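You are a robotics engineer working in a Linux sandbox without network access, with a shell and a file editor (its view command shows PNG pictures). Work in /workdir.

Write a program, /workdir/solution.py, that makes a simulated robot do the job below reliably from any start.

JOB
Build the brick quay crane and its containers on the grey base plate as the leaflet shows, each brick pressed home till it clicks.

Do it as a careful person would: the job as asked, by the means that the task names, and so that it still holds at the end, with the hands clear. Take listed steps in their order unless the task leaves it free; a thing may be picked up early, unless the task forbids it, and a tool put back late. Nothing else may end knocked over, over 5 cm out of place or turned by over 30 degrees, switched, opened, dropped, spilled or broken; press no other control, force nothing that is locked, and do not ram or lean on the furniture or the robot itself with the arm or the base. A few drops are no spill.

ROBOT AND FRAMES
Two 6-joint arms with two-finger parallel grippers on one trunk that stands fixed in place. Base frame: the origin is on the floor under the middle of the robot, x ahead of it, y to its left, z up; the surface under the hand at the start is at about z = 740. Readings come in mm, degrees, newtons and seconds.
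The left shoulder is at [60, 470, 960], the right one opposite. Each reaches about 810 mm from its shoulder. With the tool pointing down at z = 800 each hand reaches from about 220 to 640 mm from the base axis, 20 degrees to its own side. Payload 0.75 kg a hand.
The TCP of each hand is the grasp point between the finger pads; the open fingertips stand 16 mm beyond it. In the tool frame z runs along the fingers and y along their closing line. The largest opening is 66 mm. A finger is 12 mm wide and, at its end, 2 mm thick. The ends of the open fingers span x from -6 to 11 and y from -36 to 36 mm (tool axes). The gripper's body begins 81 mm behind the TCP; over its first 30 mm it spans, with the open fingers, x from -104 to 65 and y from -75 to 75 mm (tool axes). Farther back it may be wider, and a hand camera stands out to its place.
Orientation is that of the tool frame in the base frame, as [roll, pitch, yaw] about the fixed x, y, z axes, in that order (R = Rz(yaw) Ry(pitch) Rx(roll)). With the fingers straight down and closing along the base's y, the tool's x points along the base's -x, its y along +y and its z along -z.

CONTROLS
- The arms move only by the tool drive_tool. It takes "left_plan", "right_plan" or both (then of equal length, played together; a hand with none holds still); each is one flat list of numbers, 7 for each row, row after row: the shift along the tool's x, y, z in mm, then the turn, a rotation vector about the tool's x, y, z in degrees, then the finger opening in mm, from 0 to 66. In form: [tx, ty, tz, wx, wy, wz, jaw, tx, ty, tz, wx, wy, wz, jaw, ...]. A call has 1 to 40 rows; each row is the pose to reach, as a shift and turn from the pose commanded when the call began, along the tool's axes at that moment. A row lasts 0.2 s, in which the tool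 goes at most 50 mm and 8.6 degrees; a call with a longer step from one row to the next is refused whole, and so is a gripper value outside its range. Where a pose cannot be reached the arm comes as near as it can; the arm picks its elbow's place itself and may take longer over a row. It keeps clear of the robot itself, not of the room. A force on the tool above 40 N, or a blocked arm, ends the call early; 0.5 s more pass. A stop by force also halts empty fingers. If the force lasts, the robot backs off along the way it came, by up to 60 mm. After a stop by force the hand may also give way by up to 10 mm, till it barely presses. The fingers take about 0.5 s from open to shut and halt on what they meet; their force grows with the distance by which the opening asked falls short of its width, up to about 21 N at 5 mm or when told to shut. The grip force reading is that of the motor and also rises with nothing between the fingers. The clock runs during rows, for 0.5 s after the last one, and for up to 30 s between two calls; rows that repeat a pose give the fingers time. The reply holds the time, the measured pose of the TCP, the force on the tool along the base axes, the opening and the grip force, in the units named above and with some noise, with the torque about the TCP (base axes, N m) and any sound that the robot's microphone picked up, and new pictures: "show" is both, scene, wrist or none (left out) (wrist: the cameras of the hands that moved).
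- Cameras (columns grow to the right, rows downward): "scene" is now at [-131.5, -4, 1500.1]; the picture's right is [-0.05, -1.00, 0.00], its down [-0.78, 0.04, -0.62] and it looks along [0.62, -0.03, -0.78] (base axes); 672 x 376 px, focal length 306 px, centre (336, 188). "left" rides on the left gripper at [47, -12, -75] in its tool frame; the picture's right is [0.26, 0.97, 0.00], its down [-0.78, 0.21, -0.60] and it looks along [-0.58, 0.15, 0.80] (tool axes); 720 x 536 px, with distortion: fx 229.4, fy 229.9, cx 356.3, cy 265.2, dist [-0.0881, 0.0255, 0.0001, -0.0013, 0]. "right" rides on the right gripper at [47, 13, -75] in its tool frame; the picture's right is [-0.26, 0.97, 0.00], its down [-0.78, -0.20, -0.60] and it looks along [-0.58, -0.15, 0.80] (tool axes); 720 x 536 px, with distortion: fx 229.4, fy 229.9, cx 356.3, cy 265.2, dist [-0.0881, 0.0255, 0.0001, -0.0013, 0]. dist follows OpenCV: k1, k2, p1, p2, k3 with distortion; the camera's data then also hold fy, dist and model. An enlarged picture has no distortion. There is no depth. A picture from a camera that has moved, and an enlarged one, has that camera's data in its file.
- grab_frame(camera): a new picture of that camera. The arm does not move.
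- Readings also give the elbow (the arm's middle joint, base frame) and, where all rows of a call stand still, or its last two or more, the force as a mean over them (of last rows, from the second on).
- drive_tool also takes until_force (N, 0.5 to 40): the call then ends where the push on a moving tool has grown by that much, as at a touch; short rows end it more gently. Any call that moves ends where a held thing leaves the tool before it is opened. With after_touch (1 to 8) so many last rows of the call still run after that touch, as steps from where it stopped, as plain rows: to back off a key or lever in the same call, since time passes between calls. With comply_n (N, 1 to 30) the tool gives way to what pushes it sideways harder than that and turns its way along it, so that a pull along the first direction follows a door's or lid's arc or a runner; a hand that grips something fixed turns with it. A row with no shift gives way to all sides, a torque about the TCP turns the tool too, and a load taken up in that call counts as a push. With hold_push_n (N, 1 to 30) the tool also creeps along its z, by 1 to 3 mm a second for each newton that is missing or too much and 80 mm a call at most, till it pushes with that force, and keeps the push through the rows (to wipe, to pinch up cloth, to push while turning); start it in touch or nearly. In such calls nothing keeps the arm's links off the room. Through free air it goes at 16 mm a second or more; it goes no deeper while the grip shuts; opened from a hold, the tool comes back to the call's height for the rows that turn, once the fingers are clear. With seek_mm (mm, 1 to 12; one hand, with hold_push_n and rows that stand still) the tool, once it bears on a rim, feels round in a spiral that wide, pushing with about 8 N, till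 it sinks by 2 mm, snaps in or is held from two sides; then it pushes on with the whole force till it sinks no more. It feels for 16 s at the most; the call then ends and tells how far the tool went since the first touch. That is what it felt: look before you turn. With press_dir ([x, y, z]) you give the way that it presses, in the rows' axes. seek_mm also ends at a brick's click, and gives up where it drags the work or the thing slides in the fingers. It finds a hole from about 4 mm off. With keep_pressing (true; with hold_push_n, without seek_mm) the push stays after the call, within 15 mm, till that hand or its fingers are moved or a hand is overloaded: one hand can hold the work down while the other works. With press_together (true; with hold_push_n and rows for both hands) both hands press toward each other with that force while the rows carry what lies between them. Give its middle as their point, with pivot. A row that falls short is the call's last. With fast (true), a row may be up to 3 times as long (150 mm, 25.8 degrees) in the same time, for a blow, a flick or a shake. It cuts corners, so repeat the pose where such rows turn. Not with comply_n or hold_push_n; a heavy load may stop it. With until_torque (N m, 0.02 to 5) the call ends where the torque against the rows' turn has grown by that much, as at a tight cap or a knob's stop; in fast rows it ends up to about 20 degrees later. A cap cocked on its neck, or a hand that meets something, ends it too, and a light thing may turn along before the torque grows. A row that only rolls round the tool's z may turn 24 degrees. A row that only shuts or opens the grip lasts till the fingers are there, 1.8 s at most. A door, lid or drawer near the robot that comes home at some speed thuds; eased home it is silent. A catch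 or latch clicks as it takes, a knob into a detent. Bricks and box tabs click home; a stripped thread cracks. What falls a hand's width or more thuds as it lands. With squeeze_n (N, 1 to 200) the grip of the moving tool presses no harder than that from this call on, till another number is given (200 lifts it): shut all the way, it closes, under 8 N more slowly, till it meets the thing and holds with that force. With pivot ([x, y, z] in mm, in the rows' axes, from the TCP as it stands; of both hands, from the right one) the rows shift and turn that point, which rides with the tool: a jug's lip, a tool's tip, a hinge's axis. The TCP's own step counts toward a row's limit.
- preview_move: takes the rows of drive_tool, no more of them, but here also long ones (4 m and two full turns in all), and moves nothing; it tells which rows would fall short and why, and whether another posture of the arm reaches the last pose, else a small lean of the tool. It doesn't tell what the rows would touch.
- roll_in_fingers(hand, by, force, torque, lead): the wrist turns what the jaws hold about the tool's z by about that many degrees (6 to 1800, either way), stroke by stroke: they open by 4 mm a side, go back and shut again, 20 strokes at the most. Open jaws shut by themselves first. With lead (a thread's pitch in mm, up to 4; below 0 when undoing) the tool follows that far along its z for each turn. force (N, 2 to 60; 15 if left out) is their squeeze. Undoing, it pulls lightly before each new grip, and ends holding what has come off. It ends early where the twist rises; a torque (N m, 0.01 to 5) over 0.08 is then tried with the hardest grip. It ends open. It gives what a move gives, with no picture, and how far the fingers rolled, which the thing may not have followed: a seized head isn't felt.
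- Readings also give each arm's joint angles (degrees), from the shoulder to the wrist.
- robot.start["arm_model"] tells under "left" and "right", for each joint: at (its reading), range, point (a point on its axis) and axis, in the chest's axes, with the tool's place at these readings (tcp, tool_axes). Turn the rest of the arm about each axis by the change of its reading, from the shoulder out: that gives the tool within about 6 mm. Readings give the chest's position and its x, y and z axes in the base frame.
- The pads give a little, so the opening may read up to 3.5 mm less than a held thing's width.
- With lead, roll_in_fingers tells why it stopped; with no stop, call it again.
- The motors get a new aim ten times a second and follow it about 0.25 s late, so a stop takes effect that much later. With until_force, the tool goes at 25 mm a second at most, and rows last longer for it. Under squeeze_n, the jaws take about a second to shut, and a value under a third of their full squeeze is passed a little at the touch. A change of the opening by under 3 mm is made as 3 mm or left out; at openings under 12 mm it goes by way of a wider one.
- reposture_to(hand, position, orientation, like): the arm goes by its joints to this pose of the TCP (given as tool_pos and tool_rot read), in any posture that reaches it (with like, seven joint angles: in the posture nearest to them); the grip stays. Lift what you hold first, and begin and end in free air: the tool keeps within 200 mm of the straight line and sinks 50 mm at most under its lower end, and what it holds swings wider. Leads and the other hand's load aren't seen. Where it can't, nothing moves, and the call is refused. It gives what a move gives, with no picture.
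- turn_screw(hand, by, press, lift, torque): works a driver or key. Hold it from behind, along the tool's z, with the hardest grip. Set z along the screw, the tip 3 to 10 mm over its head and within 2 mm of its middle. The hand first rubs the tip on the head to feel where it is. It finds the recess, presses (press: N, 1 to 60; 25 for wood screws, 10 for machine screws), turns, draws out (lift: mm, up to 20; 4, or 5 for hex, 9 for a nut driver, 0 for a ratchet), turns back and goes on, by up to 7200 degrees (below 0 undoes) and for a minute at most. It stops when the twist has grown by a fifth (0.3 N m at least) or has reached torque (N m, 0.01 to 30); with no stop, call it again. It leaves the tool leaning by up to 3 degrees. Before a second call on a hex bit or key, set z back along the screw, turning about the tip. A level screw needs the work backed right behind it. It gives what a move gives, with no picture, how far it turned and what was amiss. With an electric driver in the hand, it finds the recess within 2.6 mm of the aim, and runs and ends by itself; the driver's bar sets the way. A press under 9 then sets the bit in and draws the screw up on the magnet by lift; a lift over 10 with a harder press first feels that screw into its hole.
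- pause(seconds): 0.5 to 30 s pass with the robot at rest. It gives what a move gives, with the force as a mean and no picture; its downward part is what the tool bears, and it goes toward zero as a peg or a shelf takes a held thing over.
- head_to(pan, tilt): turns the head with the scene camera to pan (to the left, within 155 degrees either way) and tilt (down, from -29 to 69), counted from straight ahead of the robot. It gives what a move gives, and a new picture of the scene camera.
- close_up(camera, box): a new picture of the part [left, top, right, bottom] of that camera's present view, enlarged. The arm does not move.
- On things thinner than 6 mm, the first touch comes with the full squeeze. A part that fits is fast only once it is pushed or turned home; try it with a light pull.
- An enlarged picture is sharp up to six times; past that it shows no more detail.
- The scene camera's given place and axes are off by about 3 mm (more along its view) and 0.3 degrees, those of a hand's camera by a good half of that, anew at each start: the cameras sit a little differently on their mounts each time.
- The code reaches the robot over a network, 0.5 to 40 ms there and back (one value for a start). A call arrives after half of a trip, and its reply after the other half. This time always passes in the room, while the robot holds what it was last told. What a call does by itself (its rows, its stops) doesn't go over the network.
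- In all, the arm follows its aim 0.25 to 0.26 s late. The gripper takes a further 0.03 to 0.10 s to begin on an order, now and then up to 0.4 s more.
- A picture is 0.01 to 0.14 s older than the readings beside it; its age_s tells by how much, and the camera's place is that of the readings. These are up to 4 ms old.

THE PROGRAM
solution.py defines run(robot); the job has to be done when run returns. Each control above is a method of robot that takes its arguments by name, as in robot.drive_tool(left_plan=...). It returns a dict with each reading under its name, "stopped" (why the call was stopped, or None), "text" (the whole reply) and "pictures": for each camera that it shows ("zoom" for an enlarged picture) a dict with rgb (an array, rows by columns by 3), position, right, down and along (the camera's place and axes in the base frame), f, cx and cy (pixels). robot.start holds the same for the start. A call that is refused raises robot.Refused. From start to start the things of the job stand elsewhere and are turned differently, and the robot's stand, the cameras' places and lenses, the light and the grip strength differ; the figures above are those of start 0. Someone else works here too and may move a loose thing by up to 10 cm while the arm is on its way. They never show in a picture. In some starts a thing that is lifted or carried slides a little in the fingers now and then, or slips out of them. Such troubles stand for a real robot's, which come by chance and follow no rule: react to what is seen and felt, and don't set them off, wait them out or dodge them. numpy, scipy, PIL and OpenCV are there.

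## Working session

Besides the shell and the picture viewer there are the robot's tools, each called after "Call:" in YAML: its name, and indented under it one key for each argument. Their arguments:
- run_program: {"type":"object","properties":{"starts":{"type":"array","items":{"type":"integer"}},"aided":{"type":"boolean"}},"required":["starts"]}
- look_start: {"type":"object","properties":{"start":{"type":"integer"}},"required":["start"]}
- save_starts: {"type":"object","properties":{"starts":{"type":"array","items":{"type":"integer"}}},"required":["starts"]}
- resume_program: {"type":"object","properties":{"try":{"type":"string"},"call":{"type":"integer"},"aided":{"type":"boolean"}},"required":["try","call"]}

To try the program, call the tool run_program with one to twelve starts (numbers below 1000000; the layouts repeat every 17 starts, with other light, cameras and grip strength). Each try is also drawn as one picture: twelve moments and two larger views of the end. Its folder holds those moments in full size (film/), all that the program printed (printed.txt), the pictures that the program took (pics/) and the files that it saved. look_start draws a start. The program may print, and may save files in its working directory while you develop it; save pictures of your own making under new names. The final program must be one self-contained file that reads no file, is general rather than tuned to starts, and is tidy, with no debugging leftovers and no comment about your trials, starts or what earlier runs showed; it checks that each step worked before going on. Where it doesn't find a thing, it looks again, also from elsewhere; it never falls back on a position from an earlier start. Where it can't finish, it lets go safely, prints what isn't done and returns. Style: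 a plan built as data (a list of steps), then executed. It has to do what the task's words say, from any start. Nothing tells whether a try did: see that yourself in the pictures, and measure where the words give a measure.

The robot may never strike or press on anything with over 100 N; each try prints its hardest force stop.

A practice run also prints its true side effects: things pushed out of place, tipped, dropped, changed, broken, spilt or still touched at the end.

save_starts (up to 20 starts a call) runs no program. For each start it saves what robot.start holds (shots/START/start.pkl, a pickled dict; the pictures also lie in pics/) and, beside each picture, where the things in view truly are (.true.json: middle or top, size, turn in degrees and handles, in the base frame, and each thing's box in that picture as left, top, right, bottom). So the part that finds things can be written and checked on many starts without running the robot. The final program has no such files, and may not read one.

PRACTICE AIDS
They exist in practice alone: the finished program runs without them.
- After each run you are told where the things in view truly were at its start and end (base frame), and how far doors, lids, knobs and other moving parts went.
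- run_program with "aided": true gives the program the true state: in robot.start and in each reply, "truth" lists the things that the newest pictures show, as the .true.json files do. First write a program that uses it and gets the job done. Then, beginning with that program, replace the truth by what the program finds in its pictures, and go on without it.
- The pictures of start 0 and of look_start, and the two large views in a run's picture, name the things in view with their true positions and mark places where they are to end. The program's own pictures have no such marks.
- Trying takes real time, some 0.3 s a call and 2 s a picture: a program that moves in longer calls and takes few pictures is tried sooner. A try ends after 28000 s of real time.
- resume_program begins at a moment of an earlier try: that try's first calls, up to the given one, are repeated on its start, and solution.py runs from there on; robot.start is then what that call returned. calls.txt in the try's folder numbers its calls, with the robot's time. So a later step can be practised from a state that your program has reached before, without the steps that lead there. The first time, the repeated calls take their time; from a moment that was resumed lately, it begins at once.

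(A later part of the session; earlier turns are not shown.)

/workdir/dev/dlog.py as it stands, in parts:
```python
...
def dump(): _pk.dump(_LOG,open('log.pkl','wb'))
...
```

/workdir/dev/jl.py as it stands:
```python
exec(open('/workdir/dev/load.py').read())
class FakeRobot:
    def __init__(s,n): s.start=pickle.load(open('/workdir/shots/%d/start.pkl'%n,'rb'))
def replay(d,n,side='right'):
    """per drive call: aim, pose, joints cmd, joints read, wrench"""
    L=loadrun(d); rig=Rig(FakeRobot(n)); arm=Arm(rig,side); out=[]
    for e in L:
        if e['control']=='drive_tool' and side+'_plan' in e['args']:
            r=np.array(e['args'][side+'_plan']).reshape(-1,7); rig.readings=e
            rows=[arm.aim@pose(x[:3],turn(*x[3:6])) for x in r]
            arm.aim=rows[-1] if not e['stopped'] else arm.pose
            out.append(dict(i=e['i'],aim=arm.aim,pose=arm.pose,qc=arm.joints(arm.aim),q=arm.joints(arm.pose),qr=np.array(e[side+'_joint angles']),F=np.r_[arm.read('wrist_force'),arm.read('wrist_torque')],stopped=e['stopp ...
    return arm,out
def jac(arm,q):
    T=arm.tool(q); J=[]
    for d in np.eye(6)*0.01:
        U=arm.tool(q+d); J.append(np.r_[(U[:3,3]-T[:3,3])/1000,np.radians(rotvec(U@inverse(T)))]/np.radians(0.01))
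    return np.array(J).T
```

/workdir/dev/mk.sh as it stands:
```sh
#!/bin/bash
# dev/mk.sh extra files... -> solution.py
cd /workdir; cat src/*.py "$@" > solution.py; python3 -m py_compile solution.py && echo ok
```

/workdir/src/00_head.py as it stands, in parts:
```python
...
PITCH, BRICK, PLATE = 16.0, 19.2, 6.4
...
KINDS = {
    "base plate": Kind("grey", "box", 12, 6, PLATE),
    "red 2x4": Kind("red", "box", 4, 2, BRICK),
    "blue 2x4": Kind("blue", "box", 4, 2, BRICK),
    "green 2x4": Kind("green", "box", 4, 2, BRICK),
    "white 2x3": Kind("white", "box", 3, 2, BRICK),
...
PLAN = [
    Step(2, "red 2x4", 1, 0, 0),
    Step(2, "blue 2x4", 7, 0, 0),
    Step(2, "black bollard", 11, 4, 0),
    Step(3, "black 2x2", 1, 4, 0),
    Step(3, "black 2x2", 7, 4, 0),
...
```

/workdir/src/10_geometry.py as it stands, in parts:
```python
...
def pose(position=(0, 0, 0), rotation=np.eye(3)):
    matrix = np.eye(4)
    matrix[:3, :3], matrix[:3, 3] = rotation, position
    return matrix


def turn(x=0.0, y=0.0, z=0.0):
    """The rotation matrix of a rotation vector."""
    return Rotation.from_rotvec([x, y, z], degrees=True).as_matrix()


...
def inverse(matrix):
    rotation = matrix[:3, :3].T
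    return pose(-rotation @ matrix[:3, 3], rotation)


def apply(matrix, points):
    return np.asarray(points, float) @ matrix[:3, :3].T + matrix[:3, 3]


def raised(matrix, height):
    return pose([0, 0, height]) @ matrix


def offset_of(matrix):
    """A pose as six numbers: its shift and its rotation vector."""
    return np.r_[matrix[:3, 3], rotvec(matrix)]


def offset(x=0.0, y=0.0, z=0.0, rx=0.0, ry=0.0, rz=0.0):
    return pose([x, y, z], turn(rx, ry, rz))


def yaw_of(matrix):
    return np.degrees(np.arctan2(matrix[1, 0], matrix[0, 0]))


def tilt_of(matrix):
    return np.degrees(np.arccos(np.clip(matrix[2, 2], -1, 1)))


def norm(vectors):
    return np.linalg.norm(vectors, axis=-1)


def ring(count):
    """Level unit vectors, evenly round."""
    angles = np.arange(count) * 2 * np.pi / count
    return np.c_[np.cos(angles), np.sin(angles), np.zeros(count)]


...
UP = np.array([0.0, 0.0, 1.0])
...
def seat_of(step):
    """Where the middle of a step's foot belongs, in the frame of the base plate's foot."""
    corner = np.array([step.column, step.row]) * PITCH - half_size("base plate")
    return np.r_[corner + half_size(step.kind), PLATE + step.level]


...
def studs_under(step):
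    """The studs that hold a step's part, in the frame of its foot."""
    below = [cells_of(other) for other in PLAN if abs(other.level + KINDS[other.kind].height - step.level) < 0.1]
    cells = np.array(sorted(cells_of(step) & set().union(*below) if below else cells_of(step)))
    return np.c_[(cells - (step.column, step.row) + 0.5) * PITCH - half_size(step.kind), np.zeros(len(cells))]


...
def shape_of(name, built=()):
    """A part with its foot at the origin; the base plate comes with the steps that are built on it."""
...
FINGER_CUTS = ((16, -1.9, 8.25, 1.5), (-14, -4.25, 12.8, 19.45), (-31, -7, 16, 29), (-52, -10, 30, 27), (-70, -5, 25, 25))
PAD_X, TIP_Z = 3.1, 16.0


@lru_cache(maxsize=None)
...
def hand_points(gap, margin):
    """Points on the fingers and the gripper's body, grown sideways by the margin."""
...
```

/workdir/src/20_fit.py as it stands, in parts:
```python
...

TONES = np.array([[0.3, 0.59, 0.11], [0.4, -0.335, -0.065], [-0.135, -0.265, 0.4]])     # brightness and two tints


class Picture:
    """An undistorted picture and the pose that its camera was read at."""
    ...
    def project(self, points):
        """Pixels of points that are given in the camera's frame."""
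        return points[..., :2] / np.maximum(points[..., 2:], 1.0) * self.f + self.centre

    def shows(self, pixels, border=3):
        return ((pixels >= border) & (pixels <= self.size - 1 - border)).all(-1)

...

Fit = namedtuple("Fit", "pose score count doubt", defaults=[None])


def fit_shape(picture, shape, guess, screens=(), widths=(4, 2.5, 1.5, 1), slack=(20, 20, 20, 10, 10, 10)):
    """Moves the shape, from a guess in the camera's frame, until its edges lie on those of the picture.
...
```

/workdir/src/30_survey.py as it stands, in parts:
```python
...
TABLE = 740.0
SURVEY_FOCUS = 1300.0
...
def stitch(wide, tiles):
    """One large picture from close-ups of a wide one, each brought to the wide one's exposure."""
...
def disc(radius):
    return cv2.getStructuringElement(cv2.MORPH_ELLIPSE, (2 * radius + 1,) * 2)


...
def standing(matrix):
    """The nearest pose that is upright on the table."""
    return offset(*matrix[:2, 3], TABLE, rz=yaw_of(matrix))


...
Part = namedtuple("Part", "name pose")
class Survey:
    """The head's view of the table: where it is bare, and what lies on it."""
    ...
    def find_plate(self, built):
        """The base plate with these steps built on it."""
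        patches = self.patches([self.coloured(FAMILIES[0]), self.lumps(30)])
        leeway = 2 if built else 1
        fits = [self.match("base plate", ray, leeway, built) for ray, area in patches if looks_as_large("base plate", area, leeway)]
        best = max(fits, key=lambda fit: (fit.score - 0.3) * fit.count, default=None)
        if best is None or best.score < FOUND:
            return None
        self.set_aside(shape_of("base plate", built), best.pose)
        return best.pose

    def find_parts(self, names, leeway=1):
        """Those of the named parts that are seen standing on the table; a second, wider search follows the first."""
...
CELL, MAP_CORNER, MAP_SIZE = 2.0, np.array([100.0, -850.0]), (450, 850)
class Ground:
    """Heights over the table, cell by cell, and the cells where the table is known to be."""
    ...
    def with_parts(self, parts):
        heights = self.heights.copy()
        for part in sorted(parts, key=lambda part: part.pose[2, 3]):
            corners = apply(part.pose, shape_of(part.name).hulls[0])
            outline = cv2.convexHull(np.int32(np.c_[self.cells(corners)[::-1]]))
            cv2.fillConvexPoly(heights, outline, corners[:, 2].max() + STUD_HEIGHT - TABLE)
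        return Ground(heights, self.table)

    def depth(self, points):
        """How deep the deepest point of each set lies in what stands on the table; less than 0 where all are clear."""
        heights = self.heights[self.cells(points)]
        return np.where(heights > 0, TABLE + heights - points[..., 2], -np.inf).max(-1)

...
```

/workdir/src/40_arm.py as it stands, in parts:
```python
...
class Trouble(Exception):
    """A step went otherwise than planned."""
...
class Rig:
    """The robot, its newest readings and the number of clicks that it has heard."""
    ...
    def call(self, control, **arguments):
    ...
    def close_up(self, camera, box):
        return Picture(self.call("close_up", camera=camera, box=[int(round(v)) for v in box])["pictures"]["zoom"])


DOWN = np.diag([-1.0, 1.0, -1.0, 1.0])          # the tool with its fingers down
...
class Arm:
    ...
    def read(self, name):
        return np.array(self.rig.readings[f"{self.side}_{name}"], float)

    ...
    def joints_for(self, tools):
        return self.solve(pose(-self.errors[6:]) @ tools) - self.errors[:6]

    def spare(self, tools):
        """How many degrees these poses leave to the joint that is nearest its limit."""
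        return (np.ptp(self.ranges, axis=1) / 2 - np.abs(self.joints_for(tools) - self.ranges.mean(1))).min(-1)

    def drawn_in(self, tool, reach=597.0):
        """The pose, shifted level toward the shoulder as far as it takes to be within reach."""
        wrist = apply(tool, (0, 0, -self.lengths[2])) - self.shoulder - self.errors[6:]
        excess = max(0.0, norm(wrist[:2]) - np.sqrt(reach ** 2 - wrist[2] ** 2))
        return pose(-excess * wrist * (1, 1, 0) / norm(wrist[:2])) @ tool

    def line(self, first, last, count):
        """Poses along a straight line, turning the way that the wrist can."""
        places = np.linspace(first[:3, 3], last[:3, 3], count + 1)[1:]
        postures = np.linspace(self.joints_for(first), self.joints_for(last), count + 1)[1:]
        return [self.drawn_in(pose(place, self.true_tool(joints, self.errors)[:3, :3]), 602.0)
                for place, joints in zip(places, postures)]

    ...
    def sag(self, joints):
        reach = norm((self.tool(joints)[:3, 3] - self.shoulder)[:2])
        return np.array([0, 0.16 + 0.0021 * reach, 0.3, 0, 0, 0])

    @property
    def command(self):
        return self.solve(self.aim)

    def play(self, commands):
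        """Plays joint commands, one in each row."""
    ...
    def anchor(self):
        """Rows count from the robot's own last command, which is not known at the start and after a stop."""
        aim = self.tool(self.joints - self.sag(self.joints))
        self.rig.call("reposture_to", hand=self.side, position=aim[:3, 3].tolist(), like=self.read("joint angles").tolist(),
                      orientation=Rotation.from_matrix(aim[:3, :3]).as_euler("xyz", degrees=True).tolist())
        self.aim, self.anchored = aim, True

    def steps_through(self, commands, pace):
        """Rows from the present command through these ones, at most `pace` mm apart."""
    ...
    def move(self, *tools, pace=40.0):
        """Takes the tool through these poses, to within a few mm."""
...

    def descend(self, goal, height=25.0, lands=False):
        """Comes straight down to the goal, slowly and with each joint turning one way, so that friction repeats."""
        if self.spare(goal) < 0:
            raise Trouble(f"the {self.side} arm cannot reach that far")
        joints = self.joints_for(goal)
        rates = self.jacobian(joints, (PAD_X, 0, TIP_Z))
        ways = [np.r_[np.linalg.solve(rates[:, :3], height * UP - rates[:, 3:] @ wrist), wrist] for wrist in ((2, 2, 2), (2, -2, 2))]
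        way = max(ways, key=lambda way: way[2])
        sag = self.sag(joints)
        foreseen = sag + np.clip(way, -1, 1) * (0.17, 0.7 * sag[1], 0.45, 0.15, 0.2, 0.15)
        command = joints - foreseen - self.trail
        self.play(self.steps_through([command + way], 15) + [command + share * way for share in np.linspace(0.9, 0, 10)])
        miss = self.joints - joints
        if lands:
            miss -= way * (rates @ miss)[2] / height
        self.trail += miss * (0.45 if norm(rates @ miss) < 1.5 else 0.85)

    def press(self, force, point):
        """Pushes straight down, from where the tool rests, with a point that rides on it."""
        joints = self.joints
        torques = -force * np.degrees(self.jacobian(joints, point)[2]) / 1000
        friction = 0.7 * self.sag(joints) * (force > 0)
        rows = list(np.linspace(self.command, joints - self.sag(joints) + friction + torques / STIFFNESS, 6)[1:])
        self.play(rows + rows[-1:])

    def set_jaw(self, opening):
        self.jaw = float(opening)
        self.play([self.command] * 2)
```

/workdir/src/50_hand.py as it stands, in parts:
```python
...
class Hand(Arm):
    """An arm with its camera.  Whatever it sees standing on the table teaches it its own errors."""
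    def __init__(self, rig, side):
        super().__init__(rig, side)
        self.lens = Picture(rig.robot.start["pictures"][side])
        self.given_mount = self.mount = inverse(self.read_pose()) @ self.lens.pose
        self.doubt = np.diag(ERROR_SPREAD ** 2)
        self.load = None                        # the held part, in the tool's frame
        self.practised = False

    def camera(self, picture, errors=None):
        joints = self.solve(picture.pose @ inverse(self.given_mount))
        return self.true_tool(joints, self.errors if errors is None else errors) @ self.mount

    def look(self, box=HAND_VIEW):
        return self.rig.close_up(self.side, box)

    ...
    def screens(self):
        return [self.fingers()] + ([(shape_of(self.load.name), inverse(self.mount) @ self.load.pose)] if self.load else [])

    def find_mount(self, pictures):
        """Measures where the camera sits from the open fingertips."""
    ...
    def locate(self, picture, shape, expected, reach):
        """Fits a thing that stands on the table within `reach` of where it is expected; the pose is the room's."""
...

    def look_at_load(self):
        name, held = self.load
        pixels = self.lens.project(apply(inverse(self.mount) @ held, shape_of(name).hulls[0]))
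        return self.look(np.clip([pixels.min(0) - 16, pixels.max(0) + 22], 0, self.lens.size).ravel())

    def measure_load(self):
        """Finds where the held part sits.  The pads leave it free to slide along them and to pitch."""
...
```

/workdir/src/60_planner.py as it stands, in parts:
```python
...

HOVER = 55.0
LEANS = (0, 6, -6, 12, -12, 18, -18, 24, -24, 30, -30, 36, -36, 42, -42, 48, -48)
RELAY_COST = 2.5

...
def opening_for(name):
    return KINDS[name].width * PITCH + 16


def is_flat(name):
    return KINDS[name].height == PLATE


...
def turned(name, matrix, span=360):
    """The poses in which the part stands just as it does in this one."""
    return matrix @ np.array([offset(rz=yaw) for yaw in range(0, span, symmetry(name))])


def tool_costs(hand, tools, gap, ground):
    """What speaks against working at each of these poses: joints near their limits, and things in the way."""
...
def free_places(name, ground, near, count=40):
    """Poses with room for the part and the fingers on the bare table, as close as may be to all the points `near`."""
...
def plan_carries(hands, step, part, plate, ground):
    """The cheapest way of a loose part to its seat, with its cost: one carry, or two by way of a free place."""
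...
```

View /workdir/start0/pics/000_scene.png

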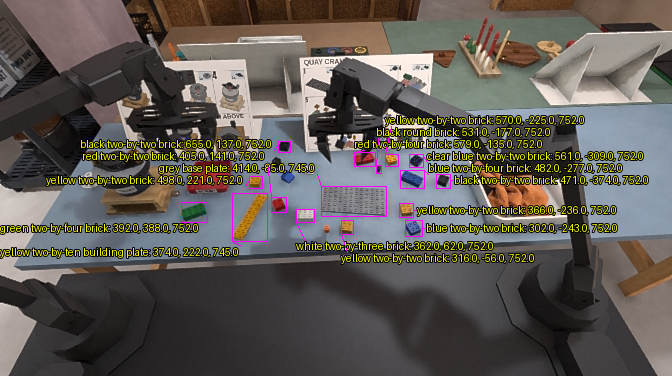

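```bash
cd /workdir && python3 - <<'E'
import re
p='src/20_fit.py'; s=open(p).read()
s=s.replace('''# brightness and two tints
''','''# brightness and two tints
FOUND = 0.42                                    # a fit's least score for a thing that is there
''',1); open(p,'w').write(s)
p='src/30_survey.py'; s=open(p).read()
s=s.replace('''    def depth(self, points):''','''    def grown(self, margin):
        heights = cv2.dilate(self.heights, disc(int(margin / CELL)))
        return Ground(heights + np.float32(margin), self.table)

    def depth(self, points):''',1); open(p,'w').write(s)
p='src/60_planner.py'; s=open(p).read()
s=s.rstrip('\n')+'''


def plan_way(hand, goal, ground):
    """Poses that lead the tool to the goal: up, across and down, no higher and no farther round than need be."""
    points = hand_points(round(max(hand.gap, hand.jaw)), 0)
    if hand.load:
        points = np.vstack([points, apply(hand.load.pose, shape_of(hand.load.name).edges[::5, :3])])
    start, ground, ways = hand.pose, ground.grown(CLEARANCE), []
    for level, pull in product(TABLE + np.array([75, 100, 125, 150, 180, 220, 280, 350]), (0, 50, 120)):
        first, last = (hand.drawn_in(pose([-pull * (end[0, 3] > 450), 0, max(level - end[2, 3], 0)]) @ end) for end in (start, goal))
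        way, cost = [], 0.0
        for here, there in ((start, first), (first, last), (last, goal)):
            length = norm((there - here)[:3, 3]) + np.abs(hand.joints_for(there) - hand.joints_for(here)).max()
            leg = np.array(hand.line(here, there, int(length / 35) + 1))
            depths = ground.depth(points @ leg[:, :3, :3].transpose(0, 2, 1) + leg[:, None, :3, 3])
            cost += length * (1 + np.clip(depths, 0, 60).mean() + 1000 * (hand.spare(leg).min() < 0))
            way += list(leg) if length > 1 or there is goal else []
        ways.append((cost, way))
    return min(ways, key=lambda way: way[0])[1]


'''
s=s.replace("HOVER = 55.0\n","HOVER = 55.0\nCLEARANCE = 22.0\n"); open(p,'w').write(s)
E
cat > src/70_builder.py <<'E'
# ---------------------------------------------------------------------------------------------- building

HEAD_VIEWS = ((-6, 52), (-18, 54), (8, 50))
ON_STUDS = 2.6                                  # a part is aimed this high over its seat, so that it lands lightly
ALIGNED = 0.9                                   # the studs take a part from this far off
SEATED = 0.9                                    # a part that is home is seen no higher over its seat
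TAPS, ATTEMPTS = 30, 5


def stud_miss(step, placed):
    """How far beside its stud the worst socket is, and how high the highest, at this pose in the seat's frame."""
    shifts = apply(placed, studs_under(step)) - studs_under(step)
    return norm(shifts[:, :2]).max(), shifts[:, 2].max()


class Builder:
    """Knows what lies where, and carries the steps out."""

    def __init__(self, robot):
        self.rig = Rig(robot)
        self.hands = [Hand(self.rig, side) for side in ("left", "right")]
        self.at_work = list(self.hands)
        self.plate, self.built, self.loose = None, (), []
        self.bare_ground = Ground(np.zeros(MAP_SIZE, np.float32), np.zeros(MAP_SIZE, bool))

    def ground(self, without=None):
        parts = [part for part in self.loose if part is not without]
        if self.plate is not None:
            parts += [Part("base plate", self.plate)] + [Part(step.kind, self.plate @ pose(seat_of(step))) for step in self.built]
        return self.bare_ground.with_parts(parts)

    # ------------------------------------------------------------------ getting about

    def travel(self, hand, goal):
        self.park(but=hand)
        self.at_work = [hand]
        hand.move(*plan_way(hand, goal, self.ground()))

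    def park(self, but=None):
        for hand in [hand for hand in self.at_work if hand is not but]:
            hand.move(*plan_way(hand, offset(330, hand.shoulder[1], TABLE + 350) @ DOWN, self.ground()))
            self.at_work.remove(hand)

    # ------------------------------------------------------------------ looking

    def survey(self):
        """Finds the base plate and the loose parts with the head, which turns further while any is missing."""
        self.park()
        names = [step.kind for step in PLAN if step not in self.built]
        for hand in self.hands:
            if hand.load:
                names.remove(hand.load.name)
        findings = []
        for pan, tilt in HEAD_VIEWS:
            wide = Picture(self.rig.call("head_to", pan=pan, tilt=tilt)["pictures"]["scene"])
            tile = wide.size * wide.f / SURVEY_FOCUS
            centres = [wide.centre + 0.97 * tile * shift for shift in product((-1, 0, 1), (-0.5, 0.5))]
            survey = Survey(stitch(wide, [self.rig.close_up("scene", np.r_[at - tile / 2, at + tile / 2]) for at in centres]))
            plate = survey.find_plate(self.built)
            if plate is not None:
                findings.append((plate, survey.find_parts(names) if names else [], survey.ground()))
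                if len(findings[-1][1]) == len(names):
                    break
        if not findings:
            raise Trouble("the base plate is not to be seen")
        self.plate, self.loose, self.bare_ground = max(findings, key=lambda finding: len(finding[1]))
        if not self.built and self.plate[1, 0] > 0:
            self.plate = self.plate @ offset(rz=180)        # the leaflet's front is the side toward the robot

    def calibrate(self, hand):
        """Shows the hand's camera some of the parts from four sides."""
        hand.jaw, pictures, ground = 66.0, [], self.ground().grown(CLEARANCE)
        spots = np.array([part.pose[:2, 3] for part in self.loose] + [self.plate[:2, 3]])
        costs = norm(spots - hand.shoulder[:2]) / 100
        for yaw in np.sign(hand.shoulder[1]) * np.array([0, 40, -50, -120]):
            views = np.array([hand.drawn_in(offset(*spot, TABLE + 115, rz=yaw) @ DOWN, 560) for spot in spots])
            best = np.argmin(costs + tool_costs(hand, views, 66, ground))
            costs += 2 * (norm(spots - spots[best]) < 70)
            self.travel(hand, views[best])
            pictures.append(hand.look())
        hand.find_mount(pictures)
        things = [(shape_of(part.name), part.pose) for part in self.loose] + [(shape_of("base plate", self.built), self.plate)]
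        for picture in pictures:
            for shape, at in sorted(things, key=lambda thing: norm((hand.camera(picture) - thing[1])[:3, 3]))[:8]:
                if picture.shows(picture.project(apply(inverse(hand.camera(picture)) @ at, 10 * UP)), 40):
                    hand.locate(picture, shape, at, 6)
        hand.calibrated = True

    def find_part(self, hand, name, expected, reach):
        fit = hand.locate(hand.look(), shape_of(name), standing(expected), reach)
        if not fit.score:
            raise Trouble(f"the {name} is not where it was")
        return fit.pose

    def find_plate(self, hand, reach):
        """The base plate as this hand sees it.  Its studs look alike, so it must fit worse one stud farther on."""
        picture, shape = hand.look(), shape_of("base plate", self.built)
        fit = hand.locate(picture, shape, self.plate, reach)
        seen_at = inverse(hand.camera(picture)) @ fit.pose
        rivals = [fit_shape(picture, shape, seen_at @ pose(PITCH * way), hand.screens(), (1,), (1, 1, 0.1, 0.1, 0.1, 0.1))
                  for way in ring(4) if reach > 3]
        self.rivals = [round(rival.worth) for rival in [fit] + rivals]
        if not fit.score or any(rival.worth > 1.03 * fit.worth for rival in rivals):
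            raise Trouble("the base plate is not where it was")
        self.plate = standing(fit.pose)
        return fit.pose

    # ------------------------------------------------------------------ handling

    def pick(self, hand, part, source, grasp):
        hand.jaw = opening_for(part.name)
        self.travel(hand, hand.drawn_in(raised(source @ grasp, HOVER)))
        seen = self.find_part(hand, part.name, source, 10)
        for allowed in (1.5, 2.0, 2.5):
            hand.descend(raised(seen @ grasp, -0.7 * is_flat(part.name)), lands=is_flat(part.name))
            seen = self.find_part(hand, part.name, seen, 3)
            along, across, above = apply(inverse(seen) @ hand.pose, TIP) - apply(grasp, TIP)
            if max(abs(along), abs(across) / 2, abs(above) * (1.5 if is_flat(part.name) else 0.7)) < allowed:
                break
        else:
            raise Trouble(f"the fingers do not get down beside the {part.name}")
        hand.grip(Part(part.name, seen))
        self.loose = [other for other in self.loose if other is not part]
        hand.rise(HOVER)
        hand.measure_load()

    def put_down(self, hand, place):
        name = hand.load.name
        self.travel(hand, hand.drawn_in(raised(place @ inverse(hand.load.pose), HOVER)))
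        hand.measure_load()
        hand.descend(raised(place, -0.5) @ inverse(hand.load.pose), lands=True)
        landed = hand.pose @ hand.load.pose
        if landed[2, 3] > TABLE + 4:
            raise Trouble(f"something lies where the {name} was to be put down")
        hand.release(opening_for(name))
        self.loose.append(Part(name, standing(landed)))
        hand.rise(HOVER)

    def fit_on(self, hand, step, seat):
        """Sets the held part on its studs, as often as it takes to meet them, and presses it home."""
        def measure(reach=2):
            plate = self.find_plate(hand, reach)
            hand.measure_load()
            return plate @ seat

        def miss():
            return stud_miss(step, inverse(target) @ hand.pose @ hand.load.pose)

        self.travel(hand, hand.drawn_in(raised(self.plate @ seat, 35) @ inverse(hand.load.pose)))
        target, blind = measure(12), 3
        for _ in range(TAPS):
            hand.descend(target @ offset(z=ON_STUDS) @ inverse(hand.load.pose), lands=True)
            blind += 1
            if miss()[0] > ALIGNED + 0.4 and blind < 4:
                continue
            target, blind = measure(), 0
            if miss()[0] > ALIGNED:
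                continue
            clicked = hand.press_home(apply(hand.load.pose, studs_under(step).mean(0)), (12, 20, 26))
            target = measure()
            if clicked or miss()[1] < ON_STUDS:
                hand.release(opening_for(step.kind) - 4)
                hand.rise(45)
                return clicked
        raise Trouble(f"the {step.kind} does not go onto its studs")

    def push_home(self, hand, step, seat):
        """Pushes on the part's top with shut fingers, over each group of studs that holds it."""
        studs = studs_under(step)
        spots = [studs.mean(0)] if np.ptp(studs[:, 0]) < 4 * PITCH else [studs[:4].mean(0), studs[-4:].mean(0)]
        posture, clicked = hand.pose[:3, :3], False
        hand.set_jaw(0)
        for spot in spots:
            top = apply(self.find_plate(hand, 2) @ seat, spot + KINDS[step.kind].height * UP)
            hand.descend(pose(top - UP, posture) @ pose(-TIP), lands=True)
            clicked = hand.press_home(TIP, (15, 24, 30, 36, 44))
            hand.rise(35)
        hand.set_jaw(66)
        return clicked

    def build(self, step):
        options = [(plan_carries(self.hands, step, part, self.plate, self.ground(without=part)), part)
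                   for part in self.loose if part.name == step.kind]
        if not options:
            raise Trouble(f"no {step.kind} is to be seen")
        (cost, carries), part = min(options, key=lambda option: option[0][0])
        if cost == np.inf:
            raise Trouble(f"the {step.kind} is out of reach")
        seat = inverse(self.plate) @ carries[-1].target
        for carry in carries:
            if not carry.hand.calibrated:
                self.calibrate(carry.hand)
            self.pick(carry.hand, part, carry.source, carry.grasp)
            if carry is not carries[-1]:
                self.put_down(carry.hand, carry.target)
                part = self.loose[-1]
        hand = carries[-1].hand
        clicked = self.fit_on(hand, step, seat)
        self.built += (step,)
        if not clicked:
            self.push_home(hand, step, seat)

    def recover(self):
        """Gets the hands clear and empty, and looks at everything anew."""
        for hand in self.at_work:
            if hand.load and hand.gap < 8:
                hand.release(40)
            hand.rise(40)
        self.survey()
        for hand in self.hands:
            if hand.load:
                name, held = hand.load
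                places = turned(name, free_places(name, self.ground(), [hand.shoulder, self.plate[:3, 3]], 8)[:, None]).reshape(-1, 4, 4)
                self.put_down(hand, places[tool_costs(hand, places @ inverse(held), opening_for(name), self.ground()).argmin()])

    def carry_out(self, step):
        for attempt in range(ATTEMPTS):
            try:
                if attempt or self.plate is None:
                    self.recover()
                if step not in self.built:
                    self.build(step)
                return True
            except Trouble as trouble:
                print(f"panel {step.panel}, {step.kind}: {trouble}")
        return False


def run(robot):
    builder = Builder(robot)
    for step in PLAN:
        if not builder.carry_out(step):
            break
    try:
        builder.recover()
    except Trouble as trouble:
        print(trouble)
    for step in PLAN:
        if step not in builder.built:
            print(f"not done: panel {step.panel}, {step.kind}")
E
python3 - <<'E'
p='/workdir/src/20_fit.py'; s=open(p).read()
s=s.replace('''Fit = namedtuple("Fit", "pose score count doubt", defaults=[None])
''','''class Fit(namedtuple("Fit", "pose score count doubt", defaults=[None])):
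    @property
    def worth(self):
        """For choosing among fits that show more or less of a thing."""
        return (self.score - 0.3) * self.count
''');open(p,'w').write(s)
for p in ('/workdir/src/30_survey.py','/workdir/src/50_hand.py'):
    s=open(p).read(); s=s.replace("(fit.score - 0.3) * fit.count","fit.worth"); open(p,'w').write(s)
p='/workdir/src/10_geometry.py'; s=open(p).read()
s=s.replace("PAD_X, TIP_Z = 3.1, 16.0\n","PAD_X, TIP_Z = 3.1, 16.0\nTIP = np.array([PAD_X, 0.0, TIP_Z])\n"); open(p,'w').write(s)
p='/workdir/src/40_arm.py'; s=open(p).read()
s=s.replace("(PAD_X, 0, TIP_Z)","TIP")
s=s.replace('''    def command(self):
        return''','''    def command(self):
        if not self.anchored:
            self.anchor()
        return''')
s=s.replace('''    def descend(self''','''    def rise(self, height):
        here = self.pose
        rows = self.steps_through([joints - self.sag(joints) for joints in self.joints_for(np.array(
            [self.drawn_in(raised(here, share * height), 603.0) for share in (0.3, 0.6, 1)]))], 12)
        self.play(rows)

    def descend(self''')
s=s.replace('''    def set_jaw(self''','''    def press_home(self, point, forces):
        """Presses harder and harder till a click is heard, and lets up again."""
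        clicks = self.rig.clicks
        try:
            for force in forces:
                if self.rig.clicks == clicks:
                    self.press(force, point)
        except Stopped:
            pass
        self.press(0, point)
        return self.rig.clicks > clicks

    def set_jaw(self''')
open(p,'w').write(s)
p='/workdir/src/50_hand.py'; s=open(p).read()
s=s.replace("self.practised","self.calibrated")
s=s.replace('''    def look_at_load(self):''','''    def grip(self, part):
        """Shuts the fingers on a part, which they centre and square."""
        self.set_jaw(0)
        if abs(self.gap + 1.5 - KINDS[part.name].width * PITCH) > 3:
            self.set_jaw(opening_for(part.name))
            raise Trouble(f"the fingers did not get hold of the {part.name}")
        held = inverse(self.pose) @ part.pose
        squaring = turn(*np.degrees(np.cross(held[:3, 1], (0, np.sign(held[1, 1]), 0))))
        self.load = Part(part.name, pose(held[:3, 3] * (1, 0, 1), squaring @ held[:3, :3]))

    def release(self, opening):
        self.set_jaw(opening)
        self.load = None

    def look_at_load(self):''')
open(p,'w').write(s)
E
grep -n "truth" -A0 dev/dlog.py | head; python3 - <<'E'
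import pickle
L=pickle.load(open('/workdir/runs/016_start2/log.pkl','rb'))
for e in L[:40:6]:
    print(e['control'],len(e.get('truth') or []),(e.get('truth') or [None])[0])
E
```

```text
10:    e['extra']=[l for l in r['text'].split('\n') if not l.startswith(('left_','right_','chest','head pan','t:','left joints','right joints','truth','stops so far')) and 'times;' not in l]
reposture_to 16 {'name': 'grey base plate', 'centre': [418.0, -75.0, 745.0], 'size': [192.0, 96.0, 11.0], 'yaw': 86.0, 'tilt': 0, 'foot_top_z': [740.0, 751.0]}
close_up 16 {'name': 'grey base plate', 'centre': [418.0, -75.0, 745.0], 'size': [192.0, 96.0, 11.0], 'yaw': 86.0, 'tilt': 0, 'foot_top_z': [740.0, 751.0]}
close_up 16 {'name': 'grey base plate', 'centre': [418.0, -75.0, 745.0], 'size': [192.0, 96.0, 11.0], 'yaw': 86.0, 'tilt': 0, 'foot_top_z': [740.0, 751.0]}
drive_tool 16 {'name': 'grey base plate', 'centre': [418.0, -75.0, 745.0], 'size': [192.0, 96.0, 11.0], 'yaw': 86.0, 'tilt': 0, 'foot_top_z': [740.0, 751.0]}
drive_tool 16 {'name': 'grey base plate', 'centre': [418.0, -75.0, 745.0], 'size': [192.0, 96.0, 11.0], 'yaw': 86.0, 'tilt': 0, 'foot_top_z': [740.0, 751.0]}
drive_tool 16 {'name': 'grey base plate', 'centre': [418.0, -75.0, 745.0], 'size': [192.0, 96.0, 11.0], 'yaw': 86.0, 'tilt': 0, 'foot_top_z': [740.0, 751.0]}
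drive_tool 16 {'name': 'grey base plate', 'centre': [418.0, -75.0, 745.0], 'size': [192.0, 96.0, 11.0], 'yaw': 86.0, 'tilt': 0, 'foot_top_z': [740.0, 751.0]}
```

```bash
cd /workdir && cat > dev/trace.py <<'E'


# ---- dev tracing
import pickle as _pk, time as _time, traceback as _tb
np.set_printoptions(precision=1,suppress=True,linewidth=220)
_LOG=[]; _TR=[]; _ST=dict(taps=0,pics=0,surveys=0,pushes=0,picks=0); _B=[]
def _t(*a): _TR.append('%4d '%len(_LOG)+' '.join(('%.2f'%x if isinstance(x,(float,np.floating)) else str(x)) for x in a))
def note(**k): _LOG[-1]['notes'].update(k)
_call0=Rig.call
def _call(self,control,**a):
    r=_call0(self,control,**a)
    e={k:v for k,v in r.items() if k not in('pictures','text')}
    e['extra']=[l for l in r['text'].split('\n') if not l.startswith(('left_','right_','chest','head pan','t:','left joints','right joints','truth','stops so far')) and 'times;' not in l]
    e['pictures']={c:{k:v for k,v in p.items() if k!='rgb'} for c,p in r.get('pictures',{}).items()}
    e['control']=control; e['args']=a; e['notes']={}; _ST['pics']+=len(e['pictures'])
    _LOG.append(e)
    if e['extra']: _t('      >>',e['extra'])
    return r
Rig.call=_call
def _wrap(cls,name,before=None,after=None):
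    f=getattr(cls,name)
    def g(self,*a,**k):
        c=before(self,*a,**k) if before else None
        try: r=f(self,*a,**k)
        except Trouble as e:
            if not hasattr(e,'told'): e.told=1; _t('!!!!',name,e)
            raise
        if after: after(self,r,c,*a,**k)
        return r
    setattr(cls,name,g)
def _count(k): _ST[k]+=1
def _xy(T): return np.r_[T[:2,3],yaw_of(T)]
def _hs(h): return dict(side=h.side,errors=h.errors.copy(),doubt=h.doubt.copy(),mount=h.mount,gap=h.gap,load=tuple(h.load) if h.load else None,trail=h.trail.copy())
_wrap(Builder,'__init__',after=lambda s,r,c,*a:_B.append(s))
_wrap(Builder,'build',lambda s,step:(_t('== STEP',PLAN.index(step),step.kind,'t=%.0f'%s.rig.readings['t']),note(state=dict(built=len(s.built),plate=s.plate,loose=[tuple(p) for p in s.loose],hands=[_hs(h) for h in s.hands]))))
_wrap(Builder,'survey',lambda s,*a:_count('surveys'),lambda s,r,c,*a:(_t('survey plate',_xy(s.plate),'loose',len(s.loose),'built',len(s.built)),note(survey=dict(plate=s.plate,loose=[tuple(p) for p in s.loose],built=len(s.built)))))
_wrap(Builder,'calibrate',lambda s,h:_t(' calibrate',h.side),lambda s,r,c,h:_t(' calibrated',h.errors,'mount',(h.mount-h.given_mount)[:3,3]))
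_wrap(Builder,'pick',lambda s,h,p,src,g:(_count('picks'),_t(' pick',h.side,p.name,_xy(src),'tilt %.0f'%tilt_of(src@g@DOWN))))
_wrap(Builder,'put_down',lambda s,h,pl:_t(' put_down',h.side,_xy(pl)))
_wrap(Builder,'fit_on',lambda s,h,*a:_t(' fit_on',h.side),lambda s,r,c,*a:_t(' fitted',r))
_wrap(Builder,'push_home',lambda s,h,*a:(_count('pushes'),_t(' push_home')),lambda s,r,c,*a:_t(' pushed',r))
_wrap(Builder,'find_plate',after=lambda s,r,c,h,reach:reach>3 and _t('   rivals',s.rivals))
_wrap(Hand,'locate',lambda h,pic,sh,ex,reach:note(locate=dict(_hs(h),expected=ex,reach=reach,built=len(_B[0].built))),lambda h,f,c,pic,sh,ex,reach:(note(found=f.pose),_t('   locate',f.score,f.count,offset_of(inverse(ex)@f.pose))))
_wrap(Hand,'measure_load',lambda h:_hs(h),lambda h,f,c:(note(load=c,found=h.load.pose),_t('   load',f.score,f.count,offset_of(inverse(c['load'][1])@h.load.pose),'gap',h.gap)))
_wrap(Hand,'grip',after=lambda h,r,c,p:_t('   grip',h.gap))
_wrap(Arm,'descend',after=lambda h,r,c,goal,*a,**k:(_count('taps'),_t('  descend miss',apply(h.pose,TIP)-apply(goal,TIP),'Fz',h.read('wrist_force')[2]),note(descend=dict(goal=h.joints_for(goal),got=h.joints,cmd=h.command,trail=h.trail.copy(),side=h.side))))
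_wrap(Arm,'press',lambda h,f,p:h.pose,lambda h,r,c,f,p:_t('  press',f,'moved',apply(h.pose,p)-apply(c,p),'F',h.read('wrist_force')))
_sm=stud_miss
def stud_miss(step,placed):
    r=_sm(step,placed); s='   rel %s miss %.2f'%(offset_of(placed),r[0])
    if not _TR[-1].endswith(s): _t(s)
    return r
_run=run
def run(robot):
    t0=_time.time()
    try: _run(robot)
    except Exception: _t(_tb.format_exc()); print(_tb.format_exc())
    finally:
        _pk.dump(_LOG,open('log.pkl','wb')); open('trace.txt','w').write('\n'.join(_TR)+'\n')
        print('built',len(_B[0].built),'clicks',_B[0].rig.clicks,'calls',len(_LOG),_ST,'real %.0f'%(_time.time()-t0))
E
cat > /tmp/short.py <<'E'
_co=Builder.carry_out
Builder.carry_out=lambda s,step: PLAN.index(step)<4 and _co(s,step)
ATTEMPTS=2
E
dev/mk.sh dev/trace.py /tmp/short.py
cat > /tmp/q.py <<'E'
exec(open('/workdir/dev/jl.py').read())
n=0
h,t,parts=pickle.load(open('/workdir/dev/ground%d.pkl'%n,'rb')); G=Ground(h,t); parts=[Part(a,standing(b)) for a,b in parts]
B=Builder(FakeRobot(n)); B.bare_ground=G; B.plate=parts.pop().pose; B.loose=parts
t0=time.time(); w=plan_way(B.hands[1],offset(600,-300,810,rz=60)@DOWN,B.ground()); print(time.time()-t0); print(np.array(w)[:,:3,3]); print(B.hands[1].ranges)
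E
python3 /tmp/q.py
```

```text
ok
0.17186284065246582
[[ 363.26  -66.84  992.75]
 [ 377.63  -84.77  981.  ]
 [ 391.99 -102.71  969.25]
 [ 406.36 -120.64  957.5 ]
 [ 420.72 -138.58  945.75]
 [ 435.09 -156.51  934.  ]
 [ 449.45 -174.45  922.25]
 [ 463.81 -192.39  910.5 ]
 [ 478.18 -210.32  898.75]
 [ 492.54 -228.26  887.  ]
 [ 506.91 -246.19  875.25]
 [ 521.27 -264.13  863.5 ]
 [ 535.64 -282.06  851.75]
 [ 550.   -300.    840.  ]
 [ 566.67 -300.    830.  ]
 [ 583.33 -300.    820.  ]
 [ 600.   -300.    810.  ]]
[[-175.   175. ]
 [ -92.8   81.2]
 [  10.   166.8]
 [-175.   175. ]
 [  10.   126. ]
 [-175.   175. ]]
```

```bash
cd /workdir && sed -i 's/way, cost = \[\], 0.0/way, cost = [], 2.0 * pull/' src/60_planner.py && dev/mk.sh dev/trace.py /tmp/short.py
```

```text
ok
```

Call:
run_program:
  starts: [0,3,5]
  aided: true

```text
start 0: the program ran to its end; ended at 95 s after 44 calls; force stops 0; side effects: none; picture: runs/017_start0/film.png
truly, at the start (base frame, mm): grey base plate middle [414.0, -85.0, 745.0], turned 83.0 degrees; red two-by-four brick middle [579.0, -135.0, 752.0], turned -77.0 degrees; blue two-by-four brick middle [482.0, -277.0, 752.0], turned 54.0 degrees; black round brick middle [531.0, -177.0, 752.0], turned 23.0 degrees; black two-by-two brick middle [655.0, 137.0, 752.0], turned -104.0 degrees; black two-by-two brick middle [471.0, -374.0, 752.0], turned 148.0 degrees; green two-by-four brick middle [392.0, 388.0, 752.0], turned 113.0 degrees; white two-by-three brick middle [362.0, 62.0, 752.0], turned 87.0 degrees; yellow two-by-two brick middle [498.0, 221.0, 752.0], turned -7.0 degrees; yellow two-by-two brick middle [316.0, -56.0, 752.0], turned -11.0 degrees; yellow two-by-two brick middle [570.0,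 -225.0, 752.0], turned -77.0 degrees; yellow two-by-two brick middle [366.0, -236.0, 752.0], turned 3.0 degrees; yellow two-by-ten building plate middle [374.0, 222.0, 745.0], turned -21.0 degrees; blue two-by-two brick middle [302.0, -243.0, 752.0], turned 19.0 degrees; red two-by-two brick middle [405.0, 141.0, 752.0], turned -156.0 degrees; clear blue two-by-two brick middle [561.0, -309.0, 752.0], turned -47.0 degrees
truly, at the end (base frame, mm): grey base plate middle [414.0, -85.0, 745.0], turned 83.0 degrees; red two-by-four brick middle [579.0, -135.0, 752.0], turned -77.0 degrees; blue two-by-four brick middle [482.0, -277.0, 752.0], turned 54.0 degrees; black round brick middle [531.0, -177.0, 752.0], turned 23.0 degrees; black two-by-two brick middle [655.0, 137.0, 752.0], turned -104.0 degrees; black two-by-two brick middle [471.0, -374.0, 752.0], turned 148.0 degrees; green two-by-four brick middle [392.0, 388.0, 752.0], turned 113.0 degrees; white two-by-three brick middle [362.0, 62.0, 752.0], turned 87.0 degrees; yellow two-by-two brick middle [498.0, 221.0, 752.0], turned -7.0 degrees; yellow two-by-two brick middle [316.0, -56.0, 752.0], turned -11.0 degrees; yellow two-by-two brick middle [570.0, -225.0, 752.0], turned -77.0 degrees; yellow two-by-two brick middle [366.0, -236.0, 752.0], turned 3.0 degrees; yellow two-by-ten building plate middle [374.0, 222.0, 745.0], turned -21.0 degrees; blue two-by-two brick middle [302.0, -243.0, 752.0], turned 19.0 degrees; red two-by-two brick middle [405.0, 141.0, 752.0], turned -156.0 degrees; clear blue two-by-two brick middle [561.0, -309.0, 752.0], turned -47.0 degrees
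panel 2, red 2x4: the red 2x4 is not where it was
panel 2, red 2x4: the red 2x4 is not where it was
not done: panel 2, red 2x4
not done: panel 2, blue 2x4
not done: panel 2, black bollard
not done: panel 3, black 2x2
not done: panel 3, black 2x2
not done: panel 4, green 2x4
not done: panel 4, white 2x3
not done: panel 5, yellow 2x2
not done: panel 5, yellow 2x2
not done: panel 6, yellow 2x2
not done: panel 6, yellow 2x2
not done: panel 7, yellow beam
not done: panel 8, blue 2x2
not done: panel 8, red 2x2
not done: panel 8, clear 2x2
not done: panel 9, white roof
not done: panel 9, blue slope
not done: panel 10, black drum
not done: panel 10, orange lamp
built 0 clicks 0 calls 44 {'taps': 0, 'pics': 27, 'surveys': 3, 'pushes': 0, 'picks': 2} real 135

start 3: the program ran to its end; ended at 201 s after 127 calls; force stops 0; side effects: none; picture: runs/017_start3/film.png
truly, at the start (base frame, mm): grey base plate middle [405.0, -143.0, 745.0], turned 90.0 degrees; red two-by-four brick middle [520.0, -290.0, 752.0], turned 83.0 degrees; blue two-by-four brick middle [308.0, -212.0, 752.0], turned -76.0 degrees; black round brick middle [554.0, -181.0, 752.0], turned 3.0 degrees; black two-by-two brick middle [567.0, -123.0, 752.0], turned 176.0 degrees; black two-by-two brick middle [489.0, -122.0, 752.0], turned 2.0 degrees; green two-by-four brick middle [327.0, 234.0, 752.0], turned 45.0 degrees; white two-by-three brick middle [286.0, 53.0, 752.0], turned 90.0 degrees; yellow two-by-two brick middle [572.0, 133.0, 752.0], turned 29.0 degrees; yellow two-by-two brick middle [360.0, -317.0, 752.0], turned 36.0 degrees; yellow two-by-two brick middle [300.0, -82.0, 752.0], turned 47.0 degrees; yellow two-by-two brick middle [390.0, -455.0, 752.0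], turned 38.0 degrees; yellow two-by-ten building plate middle [401.0, 54.0, 745.0], turned 160.0 degrees; blue two-by-two brick middle [437.0, -353.0, 752.0], turned -89.0 degrees; red two-by-two brick middle [526.0, 75.0, 752.0], turned -154.0 degrees; clear blue two-by-two brick middle [511.0, -205.0, 752.0], turned -86.0 degrees
truly, at the end (base frame, mm): grey base plate middle [405.0, -144.0, 745.0], turned 90.0 degrees; red two-by-four brick middle [372.0, -96.0, 758.0], turned -90.0 degrees; blue two-by-four brick middle [373.0, -192.0, 758.0], turned 90.0 degrees; black round brick middle [429.0, -232.0, 758.0], turned 67.0 degrees; black two-by-two brick middle [567.0, -123.0, 752.0], turned 176.0 degrees; black two-by-two brick middle [436.0, -79.0, 758.0], turned -90.0 degrees; green two-by-four brick middle [327.0, 234.0, 752.0], turned 45.0 degrees; white two-by-three brick middle [286.0, 53.0, 752.0], turned 90.0 degrees; yellow two-by-two brick middle [572.0, 133.0, 752.0], turned 29.0 degrees; yellow two-by-two brick middle [360.0, -317.0, 752.0], turned 36.0 degrees; yellow two-by-two brick middle [300.0, -82.0, 752.0], turned 47.0 degrees; yellow two-by-two brick middle [390.0, -455.0, 752.0], turned 38.0 degrees; yellow two-by-ten building plate middle [401.0, 54.0, 745.0], turned 160.0 degrees; blue two-by-two brick middle [437.0, -353.0, 752.0], turned -89.0 degrees; red two-by-two brick middle [526.0, 75.0, 752.0], turned -154.0 degrees; clear blue two-by-two brick middle [511.0, -205.0, 752.0], turned -86.0 degrees
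not done: panel 3, black 2x2
not done: panel 4, green 2x4
not done: panel 4, white 2x3
not done: panel 5, yellow 2x2
not done: panel 5, yellow 2x2
not done: panel 6, yellow 2x2
not done: panel 6, yellow 2x2
not done: panel 7, yellow beam
not done: panel 8, blue 2x2
not done: panel 8, red 2x2
not done: panel 8, clear 2x2
not done: panel 9, white roof
not done: panel 9, blue slope
not done: panel 10, black drum
not done: panel 10, orange lamp
built 4 clicks 4 calls 127 {'taps': 14, 'pics': 62, 'surveys': 2, 'pushes': 0, 'picks': 4} real 273

start 5: the program ran to its end; ended at 222 s after 128 calls; force stops 0; side effects: none; picture: runs/017_start5/film.png
truly, at the start (base frame, mm): grey base plate middle [401.0, -73.0, 745.0], turned 90.0 degrees; red two-by-four brick middle [324.0, -278.0, 752.0], turned -8.0 degrees; blue two-by-four brick middle [481.0, -237.0, 752.0], turned -120.0 degrees; black round brick middle [440.0, 50.0, 752.0], turned -157.0 degrees; black two-by-two brick middle [651.0, 132.0, 752.0], turned 34.0 degrees; black two-by-two brick middle [514.0, 76.0, 752.0], turned -50.0 degrees; green two-by-four brick middle [311.0, 74.0, 752.0], turned 82.0 degrees; white two-by-three brick middle [310.0, 342.0, 752.0], turned -83.0 degrees; yellow two-by-two brick middle [539.0, -87.0, 752.0], turned -56.0 degrees; yellow two-by-two brick middle [543.0, -315.0, 752.0], turned 43.0 degrees; yellow two-by-two brick middle [306.0, -1.0, 752.0], turned 145.0 degrees; yellow two-by-two brick middle [528.0, -159.0, 752.0], turned -107.0 degrees; yellow two-by-ten building plate middle [411.0, 192.0, 745.0], turned 73.0 degrees; blue two-by-two brick middle [291.0, -92.0, 752.0], turned -115.0 degrees; red two-by-two brick middle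 [561.0, 153.0, 752.0], turned -11.0 degrees; clear blue two-by-two brick middle [379.0, -212.0, 752.0], turned 133.0 degrees
truly, at the end (base frame, mm): grey base plate middle [403.0, -73.0, 745.0], turned 90.0 degrees; red two-by-four brick middle [371.0, -25.0, 758.0], turned 90.0 degrees; blue two-by-four brick middle [371.0, -121.0, 758.0], turned 90.0 degrees; black round brick middle [427.0, -161.0, 758.0], turned -136.0 degrees; black two-by-two brick middle [651.0, 132.0, 752.0], turned 34.0 degrees; black two-by-two brick middle [435.0, -9.0, 758.0], turned 0.0 degrees; green two-by-four brick middle [311.0, 74.0, 752.0], turned 82.0 degrees; white two-by-three brick middle [310.0, 342.0, 752.0], turned -83.0 degrees; yellow two-by-two brick middle [539.0, -87.0, 752.0], turned -56.0 degrees; yellow two-by-two brick middle [543.0, -315.0, 752.0], turned 43.0 degrees; yellow two-by-two brick middle [306.0, -1.0, 752.0], turned 145.0 degrees; yellow two-by-two brick middle [528.0, -159.0, 752.0], turned -107.0 degrees; yellow two-by-ten building plate middle [411.0, 192.0, 745.0], turned 73.0 degrees; blue two-by-two brick middle [291.0, -92.0, 752.0], turned -115.0 degrees; red two-by-two brick middle [561.0, 153.0, 752.0], turned -11.0 degrees; clear blue two-by-two brick middle [379.0, -212.0, 752.0], turned 133.0 degrees
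not done: panel 3, black 2x2
not done: panel 4, green 2x4
not done: panel 4, white 2x3
not done: panel 5, yellow 2x2
not done: panel 5, yellow 2x2
not done: panel 6, yellow 2x2
not done: panel 6, yellow 2x2
not done: panel 7, yellow beam
not done: panel 8, blue 2x2
not done: panel 8, red 2x2
not done: panel 8, clear 2x2
not done: panel 9, white roof
not done: panel 9, blue slope
not done: panel 10, black drum
not done: panel 10, orange lamp
built 4 clicks 4 calls 128 {'taps': 11, 'pics': 62, 'surveys': 2, 'pushes': 0, 'picks': 4} real 305
```

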